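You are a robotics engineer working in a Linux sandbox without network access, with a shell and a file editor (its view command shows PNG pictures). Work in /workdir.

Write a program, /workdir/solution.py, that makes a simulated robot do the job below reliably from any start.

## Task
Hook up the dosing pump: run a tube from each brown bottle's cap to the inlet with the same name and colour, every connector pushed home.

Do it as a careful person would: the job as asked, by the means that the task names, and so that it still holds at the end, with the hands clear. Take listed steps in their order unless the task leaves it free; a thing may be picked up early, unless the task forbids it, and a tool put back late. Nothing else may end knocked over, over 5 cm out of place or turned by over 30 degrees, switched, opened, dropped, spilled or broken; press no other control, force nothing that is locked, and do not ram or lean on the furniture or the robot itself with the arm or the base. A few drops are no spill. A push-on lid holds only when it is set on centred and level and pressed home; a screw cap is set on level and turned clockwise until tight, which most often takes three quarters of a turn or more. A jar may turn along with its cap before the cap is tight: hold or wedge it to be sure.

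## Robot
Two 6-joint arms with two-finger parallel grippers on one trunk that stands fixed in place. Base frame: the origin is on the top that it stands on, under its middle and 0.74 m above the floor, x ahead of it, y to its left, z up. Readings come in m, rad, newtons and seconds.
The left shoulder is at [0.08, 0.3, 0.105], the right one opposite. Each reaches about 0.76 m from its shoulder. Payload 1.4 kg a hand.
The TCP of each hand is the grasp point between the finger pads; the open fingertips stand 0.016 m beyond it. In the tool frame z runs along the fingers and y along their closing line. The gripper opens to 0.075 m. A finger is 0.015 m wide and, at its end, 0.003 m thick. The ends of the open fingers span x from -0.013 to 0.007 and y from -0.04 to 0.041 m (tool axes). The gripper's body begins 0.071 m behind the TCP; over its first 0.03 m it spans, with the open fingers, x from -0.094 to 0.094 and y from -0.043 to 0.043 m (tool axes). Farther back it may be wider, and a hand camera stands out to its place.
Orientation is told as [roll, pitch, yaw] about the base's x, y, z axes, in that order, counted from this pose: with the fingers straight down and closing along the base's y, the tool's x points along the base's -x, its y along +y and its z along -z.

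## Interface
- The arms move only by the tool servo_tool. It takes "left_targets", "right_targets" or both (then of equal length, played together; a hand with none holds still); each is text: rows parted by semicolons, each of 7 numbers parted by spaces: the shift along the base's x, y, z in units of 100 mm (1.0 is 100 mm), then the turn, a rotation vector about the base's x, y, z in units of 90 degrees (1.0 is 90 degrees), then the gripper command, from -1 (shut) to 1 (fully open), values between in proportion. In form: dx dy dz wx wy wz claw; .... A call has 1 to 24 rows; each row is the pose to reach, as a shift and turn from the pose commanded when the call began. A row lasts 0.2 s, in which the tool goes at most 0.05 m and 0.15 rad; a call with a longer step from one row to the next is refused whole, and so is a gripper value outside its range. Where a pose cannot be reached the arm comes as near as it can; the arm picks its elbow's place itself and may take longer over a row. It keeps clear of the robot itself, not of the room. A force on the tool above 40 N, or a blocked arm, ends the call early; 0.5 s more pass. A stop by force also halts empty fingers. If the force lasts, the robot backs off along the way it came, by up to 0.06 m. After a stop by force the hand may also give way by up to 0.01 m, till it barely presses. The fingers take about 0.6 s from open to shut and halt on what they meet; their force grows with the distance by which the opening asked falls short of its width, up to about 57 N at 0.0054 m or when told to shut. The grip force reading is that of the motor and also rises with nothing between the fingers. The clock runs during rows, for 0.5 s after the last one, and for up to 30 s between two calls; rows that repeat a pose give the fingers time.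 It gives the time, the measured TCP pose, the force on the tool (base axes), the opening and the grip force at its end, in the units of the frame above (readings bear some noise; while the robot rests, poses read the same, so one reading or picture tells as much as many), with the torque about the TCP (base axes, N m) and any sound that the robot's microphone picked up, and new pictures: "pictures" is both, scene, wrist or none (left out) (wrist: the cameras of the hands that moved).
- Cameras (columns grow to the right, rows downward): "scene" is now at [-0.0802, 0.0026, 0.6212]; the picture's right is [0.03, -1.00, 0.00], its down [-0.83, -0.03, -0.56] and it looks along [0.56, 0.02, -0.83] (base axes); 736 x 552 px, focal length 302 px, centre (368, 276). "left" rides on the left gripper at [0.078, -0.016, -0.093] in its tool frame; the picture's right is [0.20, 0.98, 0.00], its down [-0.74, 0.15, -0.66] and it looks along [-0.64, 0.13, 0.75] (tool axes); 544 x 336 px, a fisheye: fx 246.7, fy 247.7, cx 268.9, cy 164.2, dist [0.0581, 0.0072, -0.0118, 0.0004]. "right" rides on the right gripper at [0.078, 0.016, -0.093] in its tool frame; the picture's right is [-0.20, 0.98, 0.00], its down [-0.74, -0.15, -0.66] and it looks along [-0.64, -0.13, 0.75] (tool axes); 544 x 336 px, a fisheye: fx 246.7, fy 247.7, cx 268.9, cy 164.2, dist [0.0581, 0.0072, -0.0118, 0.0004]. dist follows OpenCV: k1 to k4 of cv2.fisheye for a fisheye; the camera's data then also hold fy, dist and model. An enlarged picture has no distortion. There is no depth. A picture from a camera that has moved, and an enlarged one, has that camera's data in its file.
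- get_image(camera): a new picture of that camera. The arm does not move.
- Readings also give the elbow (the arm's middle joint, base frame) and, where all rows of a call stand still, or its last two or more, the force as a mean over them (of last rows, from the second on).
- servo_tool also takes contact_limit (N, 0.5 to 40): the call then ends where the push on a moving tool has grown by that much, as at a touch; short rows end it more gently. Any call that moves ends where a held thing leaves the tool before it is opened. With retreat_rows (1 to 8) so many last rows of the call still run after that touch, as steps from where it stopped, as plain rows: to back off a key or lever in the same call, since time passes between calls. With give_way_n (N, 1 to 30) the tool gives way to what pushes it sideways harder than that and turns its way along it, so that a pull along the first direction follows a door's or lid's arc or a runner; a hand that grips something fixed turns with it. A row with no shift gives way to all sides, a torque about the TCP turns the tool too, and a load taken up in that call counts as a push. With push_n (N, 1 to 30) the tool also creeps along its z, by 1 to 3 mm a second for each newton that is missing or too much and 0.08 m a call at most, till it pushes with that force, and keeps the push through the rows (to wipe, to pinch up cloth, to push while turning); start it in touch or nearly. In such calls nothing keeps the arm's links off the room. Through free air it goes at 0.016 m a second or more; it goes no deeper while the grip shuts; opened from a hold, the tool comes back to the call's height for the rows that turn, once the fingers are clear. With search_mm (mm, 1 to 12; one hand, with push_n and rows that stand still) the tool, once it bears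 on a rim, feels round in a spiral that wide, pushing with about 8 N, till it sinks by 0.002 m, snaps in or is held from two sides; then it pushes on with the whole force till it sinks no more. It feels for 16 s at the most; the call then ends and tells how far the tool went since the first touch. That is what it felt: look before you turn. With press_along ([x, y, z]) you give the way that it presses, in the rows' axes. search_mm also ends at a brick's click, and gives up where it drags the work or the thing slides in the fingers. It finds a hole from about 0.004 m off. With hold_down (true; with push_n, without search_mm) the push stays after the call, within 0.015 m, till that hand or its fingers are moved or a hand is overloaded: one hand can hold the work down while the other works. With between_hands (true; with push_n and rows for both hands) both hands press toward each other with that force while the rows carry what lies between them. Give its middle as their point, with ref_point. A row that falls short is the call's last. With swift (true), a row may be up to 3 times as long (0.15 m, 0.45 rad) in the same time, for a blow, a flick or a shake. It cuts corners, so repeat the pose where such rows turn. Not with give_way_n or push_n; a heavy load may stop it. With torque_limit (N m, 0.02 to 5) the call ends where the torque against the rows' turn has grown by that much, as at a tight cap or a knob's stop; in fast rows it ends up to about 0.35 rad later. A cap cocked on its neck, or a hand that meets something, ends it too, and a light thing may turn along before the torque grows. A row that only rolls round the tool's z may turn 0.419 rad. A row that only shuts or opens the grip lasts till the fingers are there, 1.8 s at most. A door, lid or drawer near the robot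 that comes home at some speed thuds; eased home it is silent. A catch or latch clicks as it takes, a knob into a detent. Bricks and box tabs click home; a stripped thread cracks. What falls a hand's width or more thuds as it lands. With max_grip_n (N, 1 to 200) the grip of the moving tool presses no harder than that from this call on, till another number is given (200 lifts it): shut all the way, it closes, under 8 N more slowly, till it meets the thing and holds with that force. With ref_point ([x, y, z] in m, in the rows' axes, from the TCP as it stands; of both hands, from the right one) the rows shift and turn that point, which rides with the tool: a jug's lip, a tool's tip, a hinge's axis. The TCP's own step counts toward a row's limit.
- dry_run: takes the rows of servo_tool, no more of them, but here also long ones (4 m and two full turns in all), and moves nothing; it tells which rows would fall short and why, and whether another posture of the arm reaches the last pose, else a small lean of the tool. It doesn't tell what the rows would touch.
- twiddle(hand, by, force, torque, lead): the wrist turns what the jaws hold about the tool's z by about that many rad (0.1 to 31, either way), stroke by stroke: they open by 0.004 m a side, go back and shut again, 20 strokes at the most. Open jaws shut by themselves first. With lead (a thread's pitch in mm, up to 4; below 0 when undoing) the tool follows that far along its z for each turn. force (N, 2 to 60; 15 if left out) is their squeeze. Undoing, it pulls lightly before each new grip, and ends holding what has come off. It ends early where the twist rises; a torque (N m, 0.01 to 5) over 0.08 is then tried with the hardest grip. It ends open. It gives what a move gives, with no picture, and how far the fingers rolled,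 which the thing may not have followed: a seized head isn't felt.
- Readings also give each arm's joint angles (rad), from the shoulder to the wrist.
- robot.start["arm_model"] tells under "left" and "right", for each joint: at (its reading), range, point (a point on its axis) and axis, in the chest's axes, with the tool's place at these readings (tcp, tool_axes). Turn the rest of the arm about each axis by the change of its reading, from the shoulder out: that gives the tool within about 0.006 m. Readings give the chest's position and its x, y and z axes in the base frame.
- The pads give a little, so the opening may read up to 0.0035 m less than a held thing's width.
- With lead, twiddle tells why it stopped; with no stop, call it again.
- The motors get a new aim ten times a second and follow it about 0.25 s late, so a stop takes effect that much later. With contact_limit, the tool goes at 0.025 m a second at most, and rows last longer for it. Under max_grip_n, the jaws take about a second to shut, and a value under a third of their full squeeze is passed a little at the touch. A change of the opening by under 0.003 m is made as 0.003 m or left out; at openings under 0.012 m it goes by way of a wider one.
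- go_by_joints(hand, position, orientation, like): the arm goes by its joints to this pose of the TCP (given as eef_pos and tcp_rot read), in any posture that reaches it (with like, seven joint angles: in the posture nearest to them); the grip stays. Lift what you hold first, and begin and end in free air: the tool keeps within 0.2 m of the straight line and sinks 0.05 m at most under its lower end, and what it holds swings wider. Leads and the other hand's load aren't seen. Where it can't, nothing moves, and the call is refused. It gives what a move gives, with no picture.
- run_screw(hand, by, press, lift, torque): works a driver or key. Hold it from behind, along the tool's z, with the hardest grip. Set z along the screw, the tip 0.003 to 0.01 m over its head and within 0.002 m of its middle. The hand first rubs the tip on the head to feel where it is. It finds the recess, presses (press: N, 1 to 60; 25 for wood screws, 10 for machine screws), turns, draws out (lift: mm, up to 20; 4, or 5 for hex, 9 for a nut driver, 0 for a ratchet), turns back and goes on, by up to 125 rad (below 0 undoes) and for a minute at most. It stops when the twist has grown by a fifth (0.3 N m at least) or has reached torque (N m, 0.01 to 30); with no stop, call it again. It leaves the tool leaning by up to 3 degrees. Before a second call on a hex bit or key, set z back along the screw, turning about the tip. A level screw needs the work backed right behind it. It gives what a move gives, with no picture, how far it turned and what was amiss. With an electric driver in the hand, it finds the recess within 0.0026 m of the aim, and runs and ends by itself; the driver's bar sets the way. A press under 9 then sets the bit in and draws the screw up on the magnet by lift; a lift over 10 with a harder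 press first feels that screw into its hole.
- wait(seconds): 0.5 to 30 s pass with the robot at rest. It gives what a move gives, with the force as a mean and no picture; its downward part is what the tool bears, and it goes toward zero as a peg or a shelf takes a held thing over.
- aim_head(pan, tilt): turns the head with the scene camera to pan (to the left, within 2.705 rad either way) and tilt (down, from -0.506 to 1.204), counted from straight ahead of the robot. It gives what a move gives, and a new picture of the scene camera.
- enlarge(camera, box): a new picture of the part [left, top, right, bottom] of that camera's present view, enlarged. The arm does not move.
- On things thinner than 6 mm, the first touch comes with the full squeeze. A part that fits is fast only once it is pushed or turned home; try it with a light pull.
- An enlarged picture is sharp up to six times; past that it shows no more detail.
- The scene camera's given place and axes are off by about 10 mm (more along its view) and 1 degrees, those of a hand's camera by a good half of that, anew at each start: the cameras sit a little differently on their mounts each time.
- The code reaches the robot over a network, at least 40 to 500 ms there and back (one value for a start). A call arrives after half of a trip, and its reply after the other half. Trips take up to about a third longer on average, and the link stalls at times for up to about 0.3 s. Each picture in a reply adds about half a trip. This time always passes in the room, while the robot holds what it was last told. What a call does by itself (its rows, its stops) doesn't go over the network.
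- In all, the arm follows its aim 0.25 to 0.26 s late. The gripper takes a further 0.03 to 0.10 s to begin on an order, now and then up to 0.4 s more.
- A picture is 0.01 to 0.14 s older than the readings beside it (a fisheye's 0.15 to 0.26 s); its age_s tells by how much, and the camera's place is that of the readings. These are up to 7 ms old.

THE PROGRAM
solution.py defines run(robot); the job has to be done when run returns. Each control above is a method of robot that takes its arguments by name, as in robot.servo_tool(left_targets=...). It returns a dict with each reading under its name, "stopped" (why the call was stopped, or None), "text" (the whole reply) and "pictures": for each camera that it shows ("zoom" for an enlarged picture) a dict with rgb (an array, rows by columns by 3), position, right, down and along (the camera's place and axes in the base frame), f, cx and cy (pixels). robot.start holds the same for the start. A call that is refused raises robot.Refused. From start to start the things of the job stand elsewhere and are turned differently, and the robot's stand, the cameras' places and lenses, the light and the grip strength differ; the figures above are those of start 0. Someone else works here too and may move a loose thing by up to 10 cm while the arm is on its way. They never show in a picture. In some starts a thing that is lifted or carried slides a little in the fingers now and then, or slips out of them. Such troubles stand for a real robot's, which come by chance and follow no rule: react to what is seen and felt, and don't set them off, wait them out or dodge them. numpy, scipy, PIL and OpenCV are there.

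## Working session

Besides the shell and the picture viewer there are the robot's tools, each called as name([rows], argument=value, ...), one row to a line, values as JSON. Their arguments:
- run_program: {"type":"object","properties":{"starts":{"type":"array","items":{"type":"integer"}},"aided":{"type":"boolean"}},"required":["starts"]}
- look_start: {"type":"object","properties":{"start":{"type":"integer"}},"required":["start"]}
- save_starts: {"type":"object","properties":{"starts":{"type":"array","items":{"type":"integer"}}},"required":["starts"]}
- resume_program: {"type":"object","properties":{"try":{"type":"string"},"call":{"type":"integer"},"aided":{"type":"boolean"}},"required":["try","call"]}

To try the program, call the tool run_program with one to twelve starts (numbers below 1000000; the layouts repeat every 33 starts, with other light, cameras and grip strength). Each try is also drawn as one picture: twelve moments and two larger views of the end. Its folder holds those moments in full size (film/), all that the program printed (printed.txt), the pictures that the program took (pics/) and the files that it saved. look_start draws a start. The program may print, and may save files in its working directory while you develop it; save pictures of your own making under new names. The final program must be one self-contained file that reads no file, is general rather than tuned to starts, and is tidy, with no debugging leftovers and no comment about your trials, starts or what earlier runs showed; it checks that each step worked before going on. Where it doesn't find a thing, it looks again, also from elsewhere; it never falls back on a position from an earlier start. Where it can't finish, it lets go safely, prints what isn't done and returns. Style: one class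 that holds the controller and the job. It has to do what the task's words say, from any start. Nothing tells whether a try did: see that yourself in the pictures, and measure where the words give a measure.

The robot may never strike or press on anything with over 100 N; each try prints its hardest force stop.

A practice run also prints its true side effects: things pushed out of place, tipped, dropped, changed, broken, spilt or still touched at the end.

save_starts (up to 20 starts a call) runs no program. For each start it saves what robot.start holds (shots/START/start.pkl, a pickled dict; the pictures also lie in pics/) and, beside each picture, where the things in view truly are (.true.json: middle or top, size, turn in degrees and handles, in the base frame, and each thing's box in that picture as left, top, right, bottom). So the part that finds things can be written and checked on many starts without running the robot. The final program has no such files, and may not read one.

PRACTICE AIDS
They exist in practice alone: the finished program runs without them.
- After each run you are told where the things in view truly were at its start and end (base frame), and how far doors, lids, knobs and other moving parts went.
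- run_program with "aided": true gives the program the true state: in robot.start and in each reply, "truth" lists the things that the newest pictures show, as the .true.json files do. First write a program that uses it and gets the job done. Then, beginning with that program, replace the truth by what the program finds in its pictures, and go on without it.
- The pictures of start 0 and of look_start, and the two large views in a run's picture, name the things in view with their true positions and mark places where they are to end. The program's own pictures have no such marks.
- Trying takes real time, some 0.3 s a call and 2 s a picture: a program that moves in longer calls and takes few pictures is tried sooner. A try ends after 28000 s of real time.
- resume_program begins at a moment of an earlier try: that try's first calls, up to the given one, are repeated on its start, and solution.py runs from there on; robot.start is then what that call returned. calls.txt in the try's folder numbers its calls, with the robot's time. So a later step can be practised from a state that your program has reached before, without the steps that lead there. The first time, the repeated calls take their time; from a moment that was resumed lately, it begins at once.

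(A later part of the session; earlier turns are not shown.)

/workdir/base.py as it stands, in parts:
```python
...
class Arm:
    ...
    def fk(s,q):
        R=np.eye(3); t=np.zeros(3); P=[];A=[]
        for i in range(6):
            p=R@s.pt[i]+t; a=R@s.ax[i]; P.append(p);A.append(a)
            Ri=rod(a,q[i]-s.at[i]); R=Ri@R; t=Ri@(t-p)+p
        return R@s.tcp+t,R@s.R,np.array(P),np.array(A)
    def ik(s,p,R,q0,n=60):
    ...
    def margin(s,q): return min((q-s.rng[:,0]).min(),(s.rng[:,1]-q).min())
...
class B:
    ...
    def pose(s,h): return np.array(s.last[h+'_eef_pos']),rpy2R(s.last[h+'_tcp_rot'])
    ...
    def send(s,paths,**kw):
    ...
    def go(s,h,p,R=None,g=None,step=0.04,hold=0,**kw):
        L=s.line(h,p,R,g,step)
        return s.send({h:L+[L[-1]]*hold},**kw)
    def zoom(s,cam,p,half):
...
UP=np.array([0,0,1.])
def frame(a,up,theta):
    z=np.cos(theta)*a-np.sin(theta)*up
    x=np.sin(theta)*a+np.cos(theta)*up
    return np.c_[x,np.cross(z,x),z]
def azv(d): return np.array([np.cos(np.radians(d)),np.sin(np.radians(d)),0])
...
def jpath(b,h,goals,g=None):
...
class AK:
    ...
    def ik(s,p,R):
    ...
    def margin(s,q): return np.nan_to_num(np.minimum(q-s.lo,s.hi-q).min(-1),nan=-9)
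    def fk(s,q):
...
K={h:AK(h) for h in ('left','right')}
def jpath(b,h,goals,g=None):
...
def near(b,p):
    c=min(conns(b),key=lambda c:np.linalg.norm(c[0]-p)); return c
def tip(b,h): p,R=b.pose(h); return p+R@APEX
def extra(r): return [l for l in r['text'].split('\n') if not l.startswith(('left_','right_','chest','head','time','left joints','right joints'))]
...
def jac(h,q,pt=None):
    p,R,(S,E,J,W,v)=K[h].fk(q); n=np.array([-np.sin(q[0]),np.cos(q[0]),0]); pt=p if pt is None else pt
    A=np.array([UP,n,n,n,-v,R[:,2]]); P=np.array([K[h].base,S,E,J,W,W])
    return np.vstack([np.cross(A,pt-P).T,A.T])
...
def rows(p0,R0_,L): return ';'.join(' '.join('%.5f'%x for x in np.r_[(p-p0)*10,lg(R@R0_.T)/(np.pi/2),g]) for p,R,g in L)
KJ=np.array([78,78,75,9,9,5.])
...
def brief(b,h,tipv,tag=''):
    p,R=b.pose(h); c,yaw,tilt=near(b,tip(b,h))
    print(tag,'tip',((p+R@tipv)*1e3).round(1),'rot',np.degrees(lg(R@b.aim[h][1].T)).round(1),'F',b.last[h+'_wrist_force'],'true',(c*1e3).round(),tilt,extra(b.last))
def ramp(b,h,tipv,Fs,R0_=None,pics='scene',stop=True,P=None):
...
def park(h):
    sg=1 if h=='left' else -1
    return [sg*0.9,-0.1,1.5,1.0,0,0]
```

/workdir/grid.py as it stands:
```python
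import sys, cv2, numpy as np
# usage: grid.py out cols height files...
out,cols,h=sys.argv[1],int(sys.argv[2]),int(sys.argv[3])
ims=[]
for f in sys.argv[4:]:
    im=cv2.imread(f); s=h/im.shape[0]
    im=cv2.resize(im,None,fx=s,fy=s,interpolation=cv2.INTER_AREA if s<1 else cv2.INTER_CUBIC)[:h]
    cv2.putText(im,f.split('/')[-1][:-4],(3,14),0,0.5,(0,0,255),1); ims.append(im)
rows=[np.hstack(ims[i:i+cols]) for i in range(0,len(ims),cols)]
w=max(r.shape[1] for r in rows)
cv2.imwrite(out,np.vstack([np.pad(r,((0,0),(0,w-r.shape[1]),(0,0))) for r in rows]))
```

resume_program(try="runs/013_start0", call=10, aided=true)

```text
start 0: the program ran to its end; ended at 66 s after 40 calls; force stops 0; side effects: feed tube a is still touched; feed tube b is still touched; feed tube is still touched; picture: runs/025_start0/film.png
truly, at the start (base frame, m): feed tube middle [0.398, 0.099, 0.003]; tube connector middle [0.41, -0.148, 0.006], turned 3.0 degrees; tube connector middle [0.387, 0.345, 0.006], turned -177.0 degrees; feed tube middle [0.255, -0.028, 0.004]; tube connector middle [0.269, -0.275, 0.006], turned 2.0 degrees; tube connector middle [0.227, 0.217, 0.006], turned -170.0 degrees; feed tube middle [0.317, 0.08, 0.003]; tube connector middle [0.321, -0.167, 0.006], turned 1.0 degrees; tube connector middle [0.312, 0.327, 0.006], turned -179.0 degrees; feed tube middle [0.251, 0.049, 0.003]; tube connector middle [0.232, -0.197, 0.006], turned -5.0 degrees; tube connector middle [0.271, 0.295, 0.006], turned 176.0 degrees; catch bottle middle [0.3, -0.383, 0.046], turned 90.0 degrees; catch bottle middle [0.3, -0.467, 0.046], turned 90.0 degrees; marine feed bottle middle [0.175, 0.295, 0.055], turned 90.0 degrees; black divider middle [0.395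, 0.525, 0.03], turned 90.0 degrees
truly, at the end (base frame, m): feed tube middle [0.442, -0.008, 0.071]; tube connector middle [0.34, -0.152, 0.044], turned -71.0 degrees; tube connector middle [0.378, 0.134, 0.07], turned -70.0 degrees; feed tube middle [0.254, -0.028, 0.004]; tube connector middle [0.269, -0.274, 0.006], turned 4.0 degrees; tube connector middle [0.228, 0.217, 0.006], turned -170.0 degrees; feed tube middle [0.317, 0.08, 0.003]; tube connector middle [0.321, -0.167, 0.006], turned 1.0 degrees; tube connector middle [0.312, 0.327, 0.006], turned -179.0 degrees; feed tube middle [0.251, 0.049, 0.003]; tube connector middle [0.232, -0.197, 0.006], turned -5.0 degrees; tube connector middle [0.27, 0.295, 0.006], turned 176.0 degrees; amber feed bottle middle [0.175, -0.115, 0.055], turned 90.0 degrees; citrus feed bottle middle [0.175, -0.195, 0.055], turned 90.0 degrees; dosing pump middle [0.184, 0.049, 0.039], turned 90.0 degrees; violet feed bottle middle [0.175, 0.215, 0.055], turned 90.0 degrees
tool got"]
 left t 26.6 p [0.2331 0.2545 0.0374] err mm [ 0.2  0.2 -0.1] deg [0.1 0.6 0. ] F [0.1, 0.4, -0.4] w 0.0112 7.3 q [ 0.21 -0.13  2.31  0.96  1.58  0.21] []
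0 pull 3 tip [215.8 254.3  17.5] rot [ 0.2  0.3 -0.2] F [2.6, -1.2, -0.4] true [233. 261.  25.] 59 []
0 pull 5 tip [205.6 254.7  20. ] rot [ 0.2  2.6 -0.3] F [3.9, 0.0, -0.8] true [228. 262.  26.] 35 []
0 pull 7 tip [204.3 252.7  20.3] rot [-0.1  1.2  0.1] F [8.5, 1.3, 2.2] true [228. 262.  26.] 34 []
0.1 pull 7 tip [203.8 254.1  19.7] rot [ 0.6 -0.1 -0. ] F [6.6, 0.3, 0.7] true [228. 262.  25.] 36 []
0.2 pull 7 tip [203.3 255.1  19.4] rot [0.5 0.1 0.1] F [6.9, -0.3, -0.8] true [229. 262.  24.] 38 []
0.3 pull 7 tip [202.4 255.5  19.3] rot [ 0.5  0.1 -0.1] F [5.2, -1.0, -1.5] true [229. 262.  23.] 40 []
off tip [246.4 253.9  26.5] rot [-0.1  1.3 -0.2] F [0.4, -0.1, -0.8] true [268. 260.  33.] 25 []
STOPPED stopped in row 5 (right hand): the force on the tool changed by as much as was asked; the 
touch tip [ 263.6 -156.     2.7] rot [ 0.4 -0.4  0.3] F [-0.6, 0.1, 0.7] true [ 277. -156.   10.] 61 ["stopped in row 5 (right hand): the force on the tool changed by as much as was asked; the commanded pose now lies on the row's line, as far along as the tool got"]
STOPPED stopped in row 4 (right hand): the force on the tool changed by as much as was asked; the 
wall tip [ 220.6 -153.4   18.2] rot [ 0.1 -1.5 -0.3] F [1.0, 0.8, -0.3] true [ 233. -153.   25.] 60 ["stopped in row 4 (right hand): the force on the tool changed by as much as was asked; the commanded pose now lies on the row's line, as far along as the tool got"]
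 right t 51.9 p [ 0.2365 -0.154   0.0407] err mm [ 0.4 -0.5  0.4] deg [-0.2  0.6 -0.2] F [-0.3, -0.2, 0.0] w 0.0112 7.7 q [0.59 0.02 2.15 0.96 1.58 0.6 ] []
0 pull 3 tip [ 218.5 -154.1   19.2] rot [-0.1  0.2  0.1] F [2.8, -0.1, -0.2] true [ 233. -153.   26.] 61 []
0 pull 5 tip [ 213.9 -154.5   20.6] rot [0.1 1.4 0.1] F [4.7, 0.9, 0.1] true [ 231. -154.   26.] 49 []
0 pull 7 tip [ 206.2 -155.9   22.3] rot [0.1 2.8 0.3] F [8.8, -0.5, 2.0] true [ 228. -155.   24.] 35 []
0.1 pull 7 tip [ 205.5 -156.1   22.7] rot [-0.4 -0.3  0.3] F [7.2, 0.1, 1.4] true [ 228. -155.   24.] 36 []
0.2 pull 7 tip [ 204.8 -156.4   23.7] rot [-0.7 -0.2  0.5] F [6.7, -1.7, 1.4] true [ 229. -155.   22.] 37 []
0.3 pull 7 tip [ 204.2 -156.4   24.9] rot [-0.9 -0.3  0.7] F [7.9, -0.9, 1.4] true [ 229. -155.   21.] 38 []
off tip [ 248.5 -153.    27.7] rot [0.2 1.6 0.3] F [0.4, 0.5, 0.8] true [ 269. -153.   31.] 24 []
```

```bash
cd /workdir; P=runs/025_start0/pics; python3 grid.py v/a.png 4 400 $(ls $P/*_zoom.png | tail -8) $(ls $P/*_left.png | tail -3 | head -2); python3 - <<'EOF'
import cv2,glob
f=sorted(glob.glob('/workdir/runs/025_start0/pics/*_scene.png')); print(len(f))
a=cv2.imread('/workdir/v/a.png'); s=cv2.imread(f[-11])[:400,100:400]; a[800:1200,1300:1600]=s; cv2.imwrite('/workdir/v/a.png',a)
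EOF
```

```text
20
```

View /workdir/v/a.png

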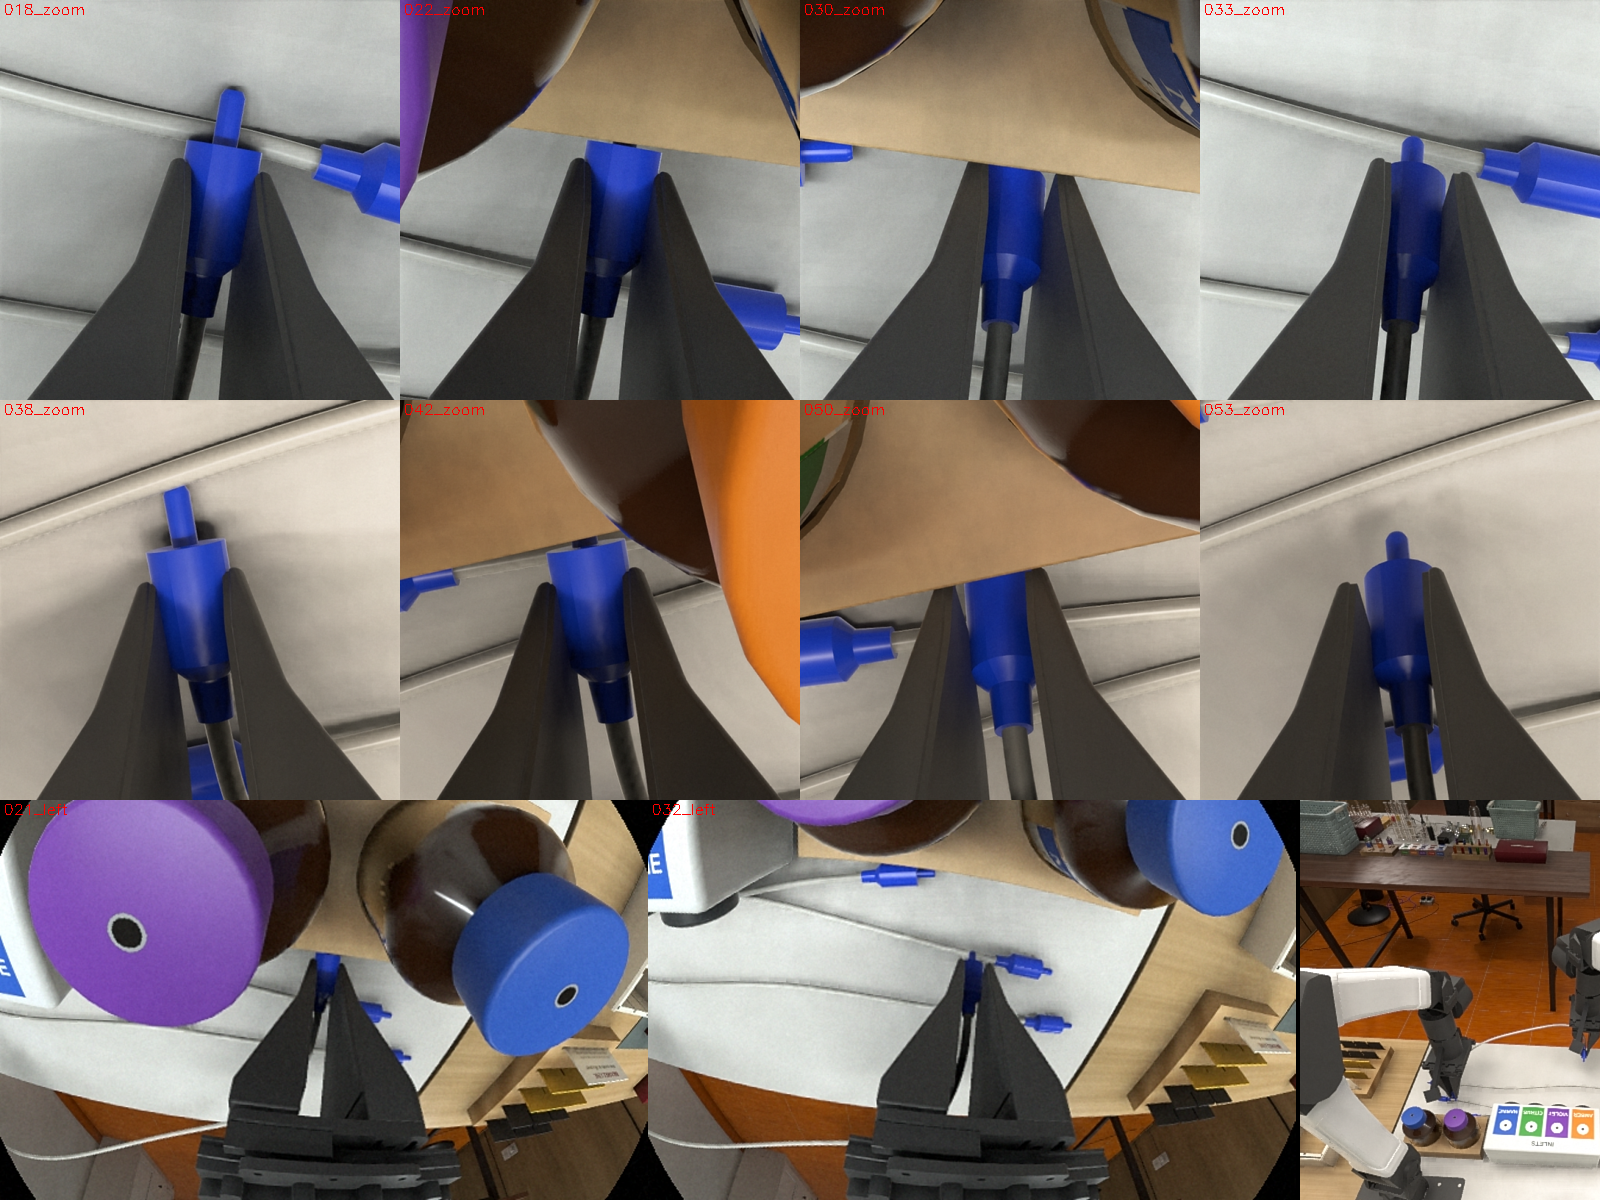

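```bash
cd /workdir; cat > e10.py <<'EOF'
T2=np.radians(22.5); A2=np.array([np.sin(T2),0,np.cos(T2)]); CEN=np.array([-0.003,0,0.009]); TIPV=CEN+A2*0.018
def plug(b,h,S,az):
    R=frame(-UP,azv(az),T2); at=lambda p:np.array(p)-R@TIPV
    b.send({h:jpath(b,h,[(at(S+[0.12,0,0.04]),frame(-UP,azv(az),T2+0.15))])},pictures='scene')
    b.go(h,at(S+[0,0,0.035]),R,pictures='both')
    for dz in (0.034,0.024,0.021):
        c,yaw,tilt=near(b,tip(b,h))
        b.go(h,b.cmd[h][0]+S+UP*dz-c,R,pictures='both')
        c,yaw,tilt=near(b,tip(b,h)); print(' off mm',(c-S)*1e3,yaw,tilt,extra(b.last))
        b.zoom(h,b.pose(h)[0]+b.pose(h)[1]@TIPV-UP*(dz-0.02),50)
    c=near(b,tip(b,h))[0]; b.go(h,b.cmd[h][0]+S+UP*0.016-c,R,pictures='scene'); brief(b,h,TIPV,'touch')
    b.zoom(h,b.pose(h)[0]+b.pose(h)[1]@TIPV,50)
    r=b.go(h,b.cmd[h][0],R,hold=4,push_n=8,search_mm=3,press_along=[0,0,-1],pictures='scene'); brief(b,h,TIPV,'search')
    b.zoom(h,b.pose(h)[0]+b.pose(h)[1]@TIPV,50)
    ok=ramp(b,h,TIPV,(6,12,17,20,23,26,10,0),R)
    b.zoom(h,b.pose(h)[0]+b.pose(h)[1]@TIPV,50)
    b.go(h,b.cmd[h][0],g=0.024/0.0375-1,hold=3,pictures='scene'); brief(b,h,TIPV,'open')
    b.zoom(h,b.pose(h)[0]+b.pose(h)[1]@TIPV,50)
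    q=K[h].ik(*b.pose(h)); p,R=b.pose(h)
    b.send({h:jpath(b,h,[(p+UP*0.03,R)])},pictures='both')
    b.send({h:jpath(b,h,[[q[0],q[1]-0.05,1.55,1.2,0,0]])},pictures='scene')
    b.send({h:jpath(b,h,[park(h)])},pictures='scene')
def run(robot):
    b=B(robot)
    b.send({'right':jpath(b,'right',[([0.36,0.0,0.12],frame(-UP,azv(-170),T2))]),'left':jpath(b,'left',[([0.36,0.28,0.12],frame(-UP,azv(180),T2))])})
    plug(b,'left',np.array([0.175,0.295,0.104]),175)
    plug(b,'right',np.array([0.1768,0.124,0.078]),-165)
    b.zoom('scene',[0.175,0.22,0.15],130)
EOF
cat base.py e10.py > solution.py; tail -1 runs/025_start0/calls.txt
```

```text
50 65.9 s servo_tool
```

resume_program(try="runs/025_start0", call=50, aided=true)

```text
start 0: the program crashed; ended at 103 s after 24 calls; force stops 0; side effects: feed tube a is still touched; feed tube is still touched; picture: runs/026_start0/film.png
truly, at the start (base frame, m): feed tube middle [0.398, 0.099, 0.003]; tube connector middle [0.41, -0.148, 0.006], turned 3.0 degrees; tube connector middle [0.387, 0.345, 0.006], turned -177.0 degrees; feed tube middle [0.255, -0.028, 0.004]; tube connector middle [0.269, -0.275, 0.006], turned 2.0 degrees; tube connector middle [0.227, 0.217, 0.006], turned -170.0 degrees; feed tube middle [0.317, 0.08, 0.003]; tube connector middle [0.321, -0.167, 0.006], turned 1.0 degrees; tube connector middle [0.312, 0.327, 0.006], turned -179.0 degrees; feed tube middle [0.251, 0.049, 0.003]; tube connector middle [0.232, -0.197, 0.006], turned -5.0 degrees; tube connector middle [0.271, 0.295, 0.006], turned 176.0 degrees; catch bottle middle [0.3, -0.383, 0.046], turned 90.0 degrees; catch bottle middle [0.3, -0.467, 0.046], turned 90.0 degrees; marine feed bottle middle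 [0.175, 0.295, 0.055], turned 90.0 degrees; black divider middle [0.395, 0.525, 0.03], turned 90.0 degrees
truly, at the end (base frame, m): feed tube middle [0.315, 0.16, 0.155]; tube connector middle [0.372, -0.003, 0.104], turned -58.0 degrees; tube connector middle [0.176, 0.295, 0.115], turned -70.0 degrees; feed tube middle [0.254, -0.028, 0.004]; tube connector middle [0.269, -0.274, 0.006], turned 4.0 degrees; feed tube middle [0.317, 0.08, 0.003]; tube connector middle [0.321, -0.167, 0.006], turned 1.0 degrees; tube connector middle [0.312, 0.327, 0.006], turned -179.0 degrees; feed tube middle [0.251, 0.049, 0.003]; tube connector middle [0.232, -0.197, 0.006], turned -5.0 degrees; tube connector middle [0.27, 0.295, 0.006], turned 176.0 degrees; marine feed bottle middle [0.175, 0.295, 0.055], turned 91.0 degrees; violet feed bottle middle [0.175, 0.215, 0.055], turned 90.0 degrees; dosing pump middle [0.184, 0.049, 0.039], turned 90.0 degrees; amber feed bottle middle [0.175, -0.115, 0.055], turned 90.0 degrees; grooved liner middle [0.16, 0.525, 0.02], turned 90.0 degrees
 rot [-0.3 -1.   2.8] F [-1.0, 0.3, 7.2] true [175. 295. 116.] 1 ["left hand out of reach, approached as far as the arm can: row 1 (row 1: the arm would meet the robot's body; short by 0.013 m and 0.07 rad)"]
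F20 tip [171.8 290.3 108.9] rot [-0.3 -1.   2.8] F [-0.6, -0.4, 6.8] true [175. 295. 116.] 1 ["left hand out of reach, approached as far as the arm can: row 1 (row 1: the arm would meet the robot's body; short by 0.009 m and 0.052 rad)"]
F23 tip [164.2 287.9 108.9] rot [-0.3  2.6  2. ] F [2.9, -0.1, 1.5] true [171. 294. 116.] 3 ["left hand out of reach, approached as far as the arm can: row 3 (row 3: the arm would meet the robot's body; short by 0.008 m and 0.052 rad)"]
F26 tip [164.2 288.3 109. ] rot [-0.2  2.6  2. ] F [2.6, -1.0, 1.3] true [171. 294. 116.] 3 ["left hand out of reach, approached as far as the arm can: row 1 (row 1: the arm would meet the robot's body; short by 0.009 m and 0.052 rad)"]
F10 tip [164.2 288.3 109. ] rot [-0.2  2.6  2. ] F [2.5, 0.2, 1.1] true [171. 294. 116.] 3 ["left hand out of reach, approached as far as the arm can: row 1 (row 1: the arm would meet the robot's body; short by 0.007 m and 0.017 rad)"]
F0 tip [164.2 288.7 108.9] rot [-0.2  2.6  2.2] F [3.7, -1.2, 0.9] true [171. 294. 116.] 3 ["left hand out of reach, approached as far as the arm can: row 1 (row 1: the arm would meet the robot's body; short by 0.008 m and 0.035 rad)"]
open tip [140.6 290.5 105.4] rot [ 0.4  5.4 -0.3] F [0.0, 0.4, -0.3] true [176. 295. 115.] 3 []
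Traceback (most recent call last):
  File "solution.py", line 303, in run
    plug(b,'left',np.array([0.175,0.295,0.104]),175)
    ~~~~^^^^^^^^^^^^^^^^^^^^^^^^^^^^^^^^^^^^^^^^^^^^
  File "solution.py", line 297, in plug
    b.send({h:jpath(b,h,[(p+UP*0.03,R)])},pictures='both')
              ~~~~~^^^^^^^^^^^^^^^^^^^^^
  File "solution.py", line 166, in jpath
    q=K[h].ik(np.array(G[0]),G[1]) if len(G)==2 else np.array(G,float); assert K[h].margin(q)>0,(h,G,q)
                                                                               ^^^^^^^^^^^^^^^^
AssertionError: ('left', (array([0.138 , 0.2908, 0.1612]), array([[-0.9669,  0.0532,  0.2497],
       [ 0.0503,  0.9986, -0.018 ],
       [-0.2503, -0.0048, -0.9682]])), array([-0.1062, -0.7772,  2.1295,  1.5365,  0.0086, -0.0524]))
```

```bash
cd /workdir; head -8 runs/026_start0/printed.txt | cut -c1-330; P=runs/026_start0/pics; python3 grid.py v/a.png 4 400 $(ls $P/*_zoom.png | tail -7) $(ls $P/*_left.png | tail -2| head -1) $(ls $P/*_scene.png | tail -1) runs/026_start0/film/*11*.png 2>/dev/null || ls runs/026_start0/film
```

```text
 off mm [-1.  1. 35.] -73.0 2 []
 off mm [ 0.  0. 23.] -73.0 2 []
 off mm [ 1.  0. 22.] -72.0 2 []
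touch tip [172.  290.7 115. ] rot [-0.  -0.6  0.4] F [0.1, -1.1, 2.1] true [175. 295. 121.] 1 []
search tip [171.9 289.3 109.6] rot [-0.8 -1.2  4.7] F [-1.8, 1.0, 6.9] true [175. 295. 116.] 1 ["left hand out of reach, approached as far as the arm can: row 3, 5 (row 3: the arm would meet the robot's body; short by 0.0 m and 0.0 rad)", 'the left tool went since the first touch: [0.0001, -0.0007, -0.0039]']
F6 tip [171.7 289.5 109.3] rot [-0.4 -1.2  3. ] F [-0.8, 0.8, 6.8] true [175. 295. 116.] 1 ["left hand out of reach, approached as far as the arm can: row 2 (row 2: the arm would meet the robot's body; short by 0.009 m and 0.07 rad)"]
F12 tip [171.8 290.3 108.9] rot [-0.3 -1.   2.8] F [-1.0, -0.4, 6.5] true [175. 295. 116.] 1 ["left hand out of reach, approached as far as the arm can: row 1 (row 1: the arm would meet the robot's body; short by 0.01 m and 0.052 rad)"]
F17 tip [171.8 290.3 108.9] rot [-0.3 -1.   2.8] F [-1.0, 0.3, 7.2] true [175. 295. 116.] 1 ["left hand out of reach, approached as far as the arm can: row 1 (row 1: the arm would meet the robot's body; short by 0.013 m and 0.07 rad)"]
```

View /workdir/v/a.png

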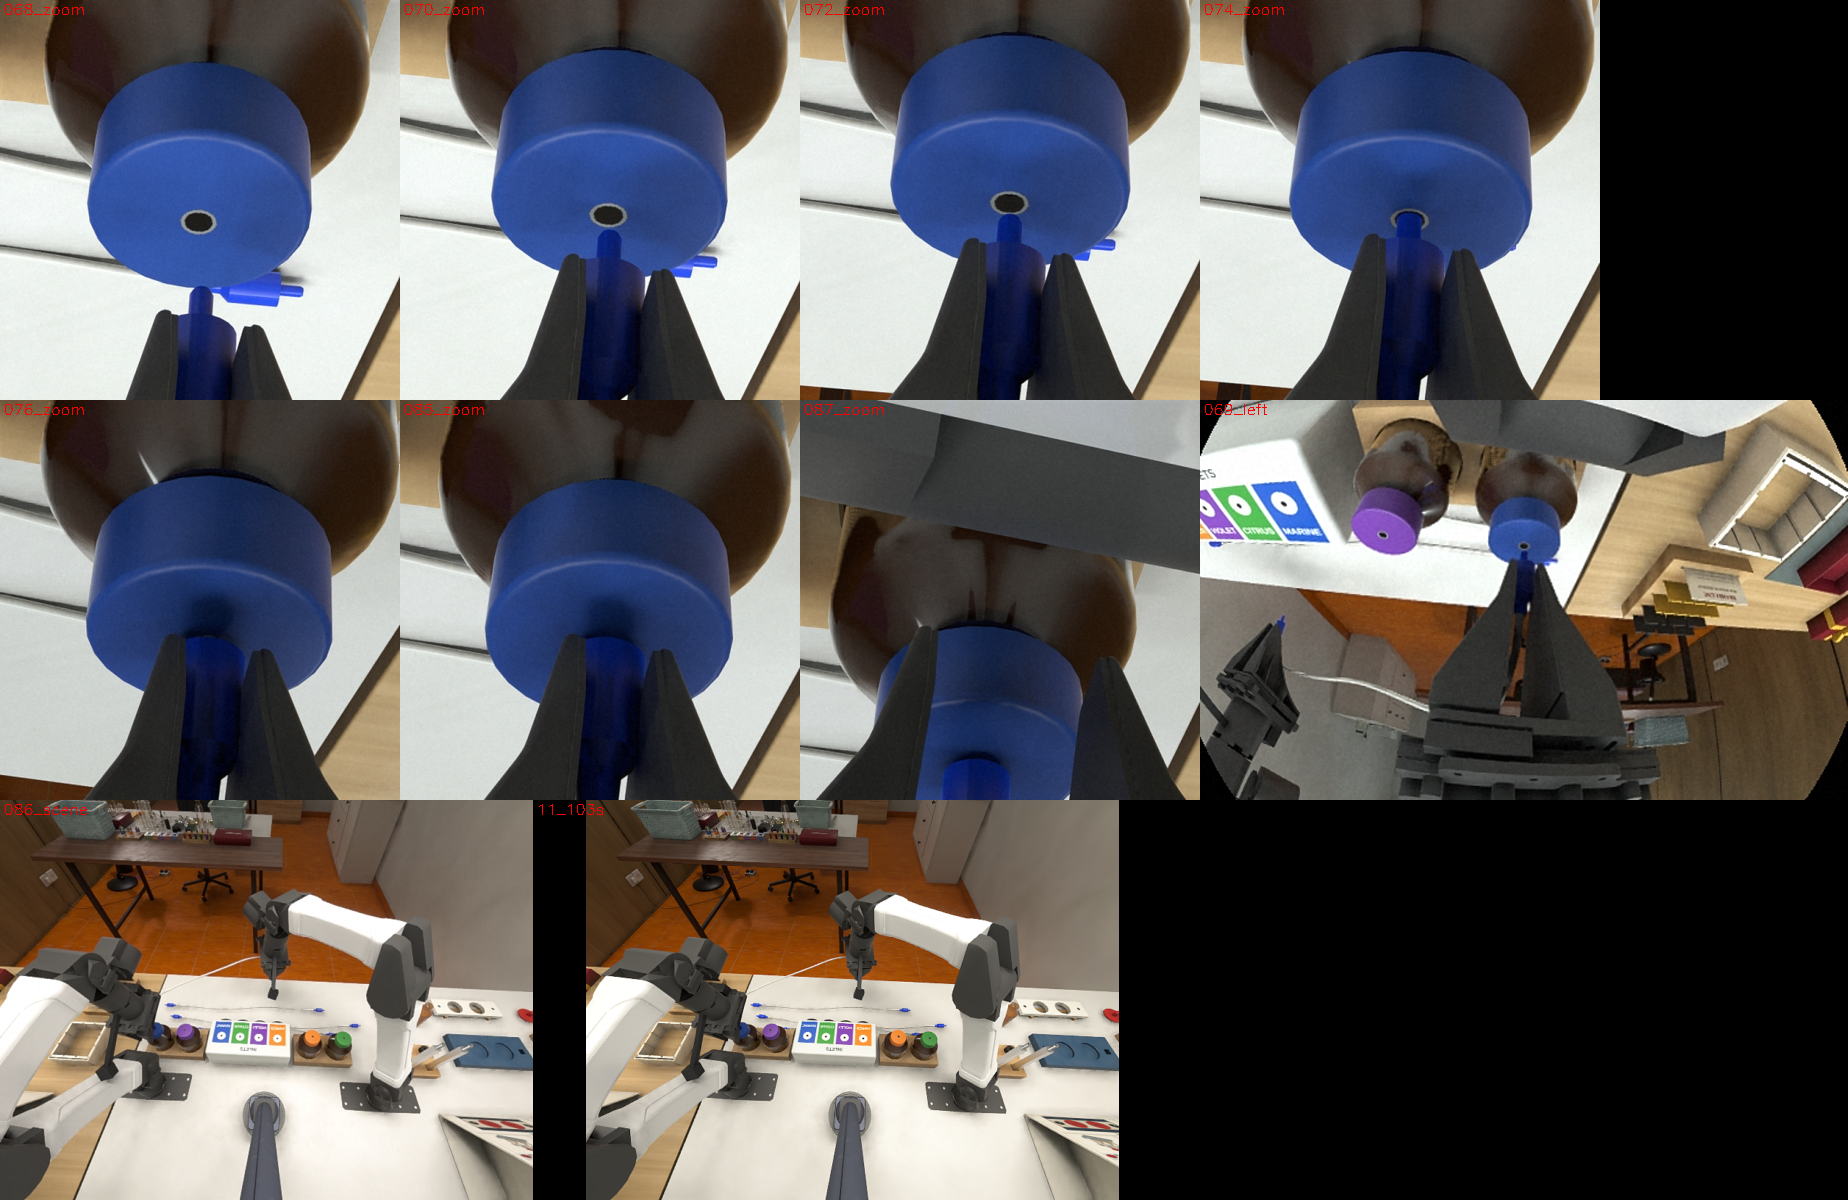

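```bash
cd /workdir; cat > e11.py <<'EOF'
def run(robot):
    b=B(robot); X=0.175
    S=[('left','marine cap',(X,0.295,0.104)),('left','violet cap',(X,0.215,0.104)),('left','amber in',(X,-0.026,0.078)),('right','marine in',(X,0.124,0.078)),('right','violet in',(X,0.024,0.078)),('right','citrus cap',(X,-0.195,0.104))]
    for h,n,p in S:
      o='right' if h=='left' else 'left'; sg=1 if h=='left' else -1
      b.send({h:jpath(b,h,[([0.3,sg*0.2,0.14],frame(-UP,azv(180),0.5))]),o:jpath(b,o,[park(o)])})
      print(n)
      for thd in ((5,10,15,20,25,30,35) if n=='marine cap' else (15,25)):
        th=np.radians(thd); a=np.array([np.sin(th),0,np.cos(th)]); tipv=np.array([-0.003,0,0.011])+a*0.018; line=''
        for az in range(90,280,10):
            R=frame(-UP,azv(az),th); p1=np.array(p)-UP*0.008-R@tipv
            q=K[h].ik(p1,R); qs=K[h].ik(p1+UP*0.025,R); dq=jac(h,q,p1+R@tipv)[:3].T@(-UP)/KJ
            if K[h].margin(q)<0.0 or K[h].margin(qs)<-0.1: line+='  . '; continue
            q0=K[h].ik(*b.cmd[h]); Q=np.r_[q0+(q-q0)*np.linspace(0,1,4)[1:,None],[q+dq*F for F in (6,12,18,24,30)]]
            Ps,Rs,_=K[h].fk(Q); p0,Ra=b.cmd[h]
            t=robot.dry_run(**{h+'_targets':rows(p0,Ra,[(a_,c,1) for a_,c in zip(Ps,Rs)])})['text']
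            import re
            m=re.search(r'row (\d+)',t) if 'short' in t else None
            bad=[int(x) for x in re.findall(r'\d+',t.split('(')[0])] if 'short' in t else []
            bad=[x for x in bad if x>=3]
            line+=('%3d'%((min(bad)-4)*6) +('b' if 'body' in t else 'j') if bad else ' OK ')
            if az==180 and thd==20: print(t)
        print('%2d'%thd,line)
    print('   ',''.join('%3d '%a for a in range(90,280,10)))
EOF
cat base.py e11.py > solution.py
```

```text
(no output)
```

run_program(starts=[0], aided=true)

```text
start 0: the program ran to its end; ended at 42 s after 256 calls; force stops 0; side effects: none; picture: runs/027_start0/film.png
truly, at the start (base frame, m): feed tube middle [0.398, 0.099, 0.003]; tube connector middle [0.41, -0.148, 0.006], turned 3.0 degrees; tube connector middle [0.387, 0.345, 0.006], turned -177.0 degrees; feed tube middle [0.255, -0.028, 0.004]; tube connector middle [0.269, -0.275, 0.006], turned 2.0 degrees; tube connector middle [0.227, 0.217, 0.006], turned -170.0 degrees; feed tube middle [0.317, 0.08, 0.003]; tube connector middle [0.321, -0.167, 0.006], turned 1.0 degrees; tube connector middle [0.312, 0.327, 0.006], turned -179.0 degrees; feed tube middle [0.251, 0.049, 0.003]; tube connector middle [0.232, -0.197, 0.006], turned -5.0 degrees; tube connector middle [0.271, 0.295, 0.006], turned 176.0 degrees; catch bottle middle [0.3, -0.383, 0.046], turned 90.0 degrees; catch bottle middle [0.3, -0.467, 0.046], turned 90.0 degrees; marine feed bottle middle [0.175, 0.295, 0.055], turned 90.0 degrees; black divider middle [0.395, 0.525, 0.03], turned 90.0 degrees
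truly, at the end (base frame, m): feed tube middle [0.398, 0.099, 0.003]; tube connector middle [0.41, -0.148, 0.006], turned 3.0 degrees; tube connector middle [0.387, 0.345, 0.006], turned -177.0 degrees; feed tube middle [0.255, -0.028, 0.004]; tube connector middle [0.269, -0.275, 0.006], turned 2.0 degrees; tube connector middle [0.227, 0.217, 0.006], turned -170.0 degrees; feed tube middle [0.317, 0.08, 0.003]; tube connector middle [0.321, -0.167, 0.006], turned 1.0 degrees; tube connector middle [0.312, 0.327, 0.006], turned -179.0 degrees; feed tube middle [0.251, 0.049, 0.003]; tube connector middle [0.232, -0.197, 0.006], turned -5.0 degrees; tube connector middle [0.271, 0.295, 0.006], turned 176.0 degrees; citrus feed bottle middle [0.175, -0.195, 0.055], turned 90.0 degrees; amber feed bottle middle [0.175, -0.115, 0.055], turned 90.0 degrees; catch bottle middle [0.3, -0.383, 0.046], turned 90.0 degrees; scent card middle [0.275, 0.525, 0.033], turned 90.0 degrees
marine cap
 5   6b  6b  6b 12b OK  OK  OK  24b 18b OK  OK  OK  OK  OK  OK  12b  6b  0b  6b
10   6b  0b  0b  6b 12b 18b OK  12b  0b 12b OK  OK  OK  18b 12b  6b  0b  0b  0b
15   0b  0b  0b  6b  6b 12b 18b  0b -6b  6b OK  24b 18b 12b  6b  6b  0b  0b  . 
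left hand would fall short: row 4, 5, 6, 7, 8 (row 4: the arm would meet the robot's body; short by 0.008 m and 0.035 rad; no clear posture reaches the last pose from here)
20   .   0b  0b  0b  6b  6b 12b -6b -6b  0b 18b 18b 12b  6b  6b  6b  0b  .   . 
25   .   .   0b  0b  6b  6b 12b -6b -6b -6b 18b 12b 12b  6b  6b  6b  .   .   . 
30   .   .   .   0b  6b  6b -6b -6b -6b -6b 12b 12b  6b  6b  6b  0b  .   .   . 
35   .   .   .   .   0b  6b -6b -6b -6b -6b  6b  6b  6b  0b  0b  .   .   .   . 
violet cap
15  24b OK  OK  OK  18b 12b OK  OK  OK  OK  OK  24b 24b OK  OK  OK  OK   .   . 
25  18b 18b 18b  0b -6b -6b  6b 24b 18b 18b 18b 18b 24b OK  OK   .   .   .   . 
amber in
15  OK  OK  OK  OK  OK  OK  OK  OK  OK  OK  OK  OK  OK  OK   .   .   .   .   . 
25  OK  OK  OK  OK  OK  OK  OK  OK  24b 24b OK  OK  OK   .   .   .   .   .   . 
marine in
15   .   .   .   .   .   .   .   .  OK  OK  OK  OK  OK  OK  OK  OK  OK  OK  OK 
25   .   .   .   .   .   .   .   .  OK  OK  OK  OK  OK  OK  OK  OK  OK  OK  OK 
violet in
15   .   .   .   .   .  OK  OK  OK  OK  OK  OK  OK  OK  OK  OK  OK  OK  OK  OK 
25   .   .   .   .   .   .  OK  OK  OK  24b 24b OK  OK  OK  OK  OK  OK  OK  OK 
citrus cap
15   .   .  OK  OK  OK  OK  OK  OK  OK  OK  OK  OK  OK  24b 18b OK  OK  OK  OK 
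25   .   .   .   .  OK  OK  OK  OK  24b 24b 24b OK  OK   0b -6b  6b 12b 24b 24b
     90 100 110 120 130 140 150 160 170 180 190 200 210 220 230 240 250 260 270
```

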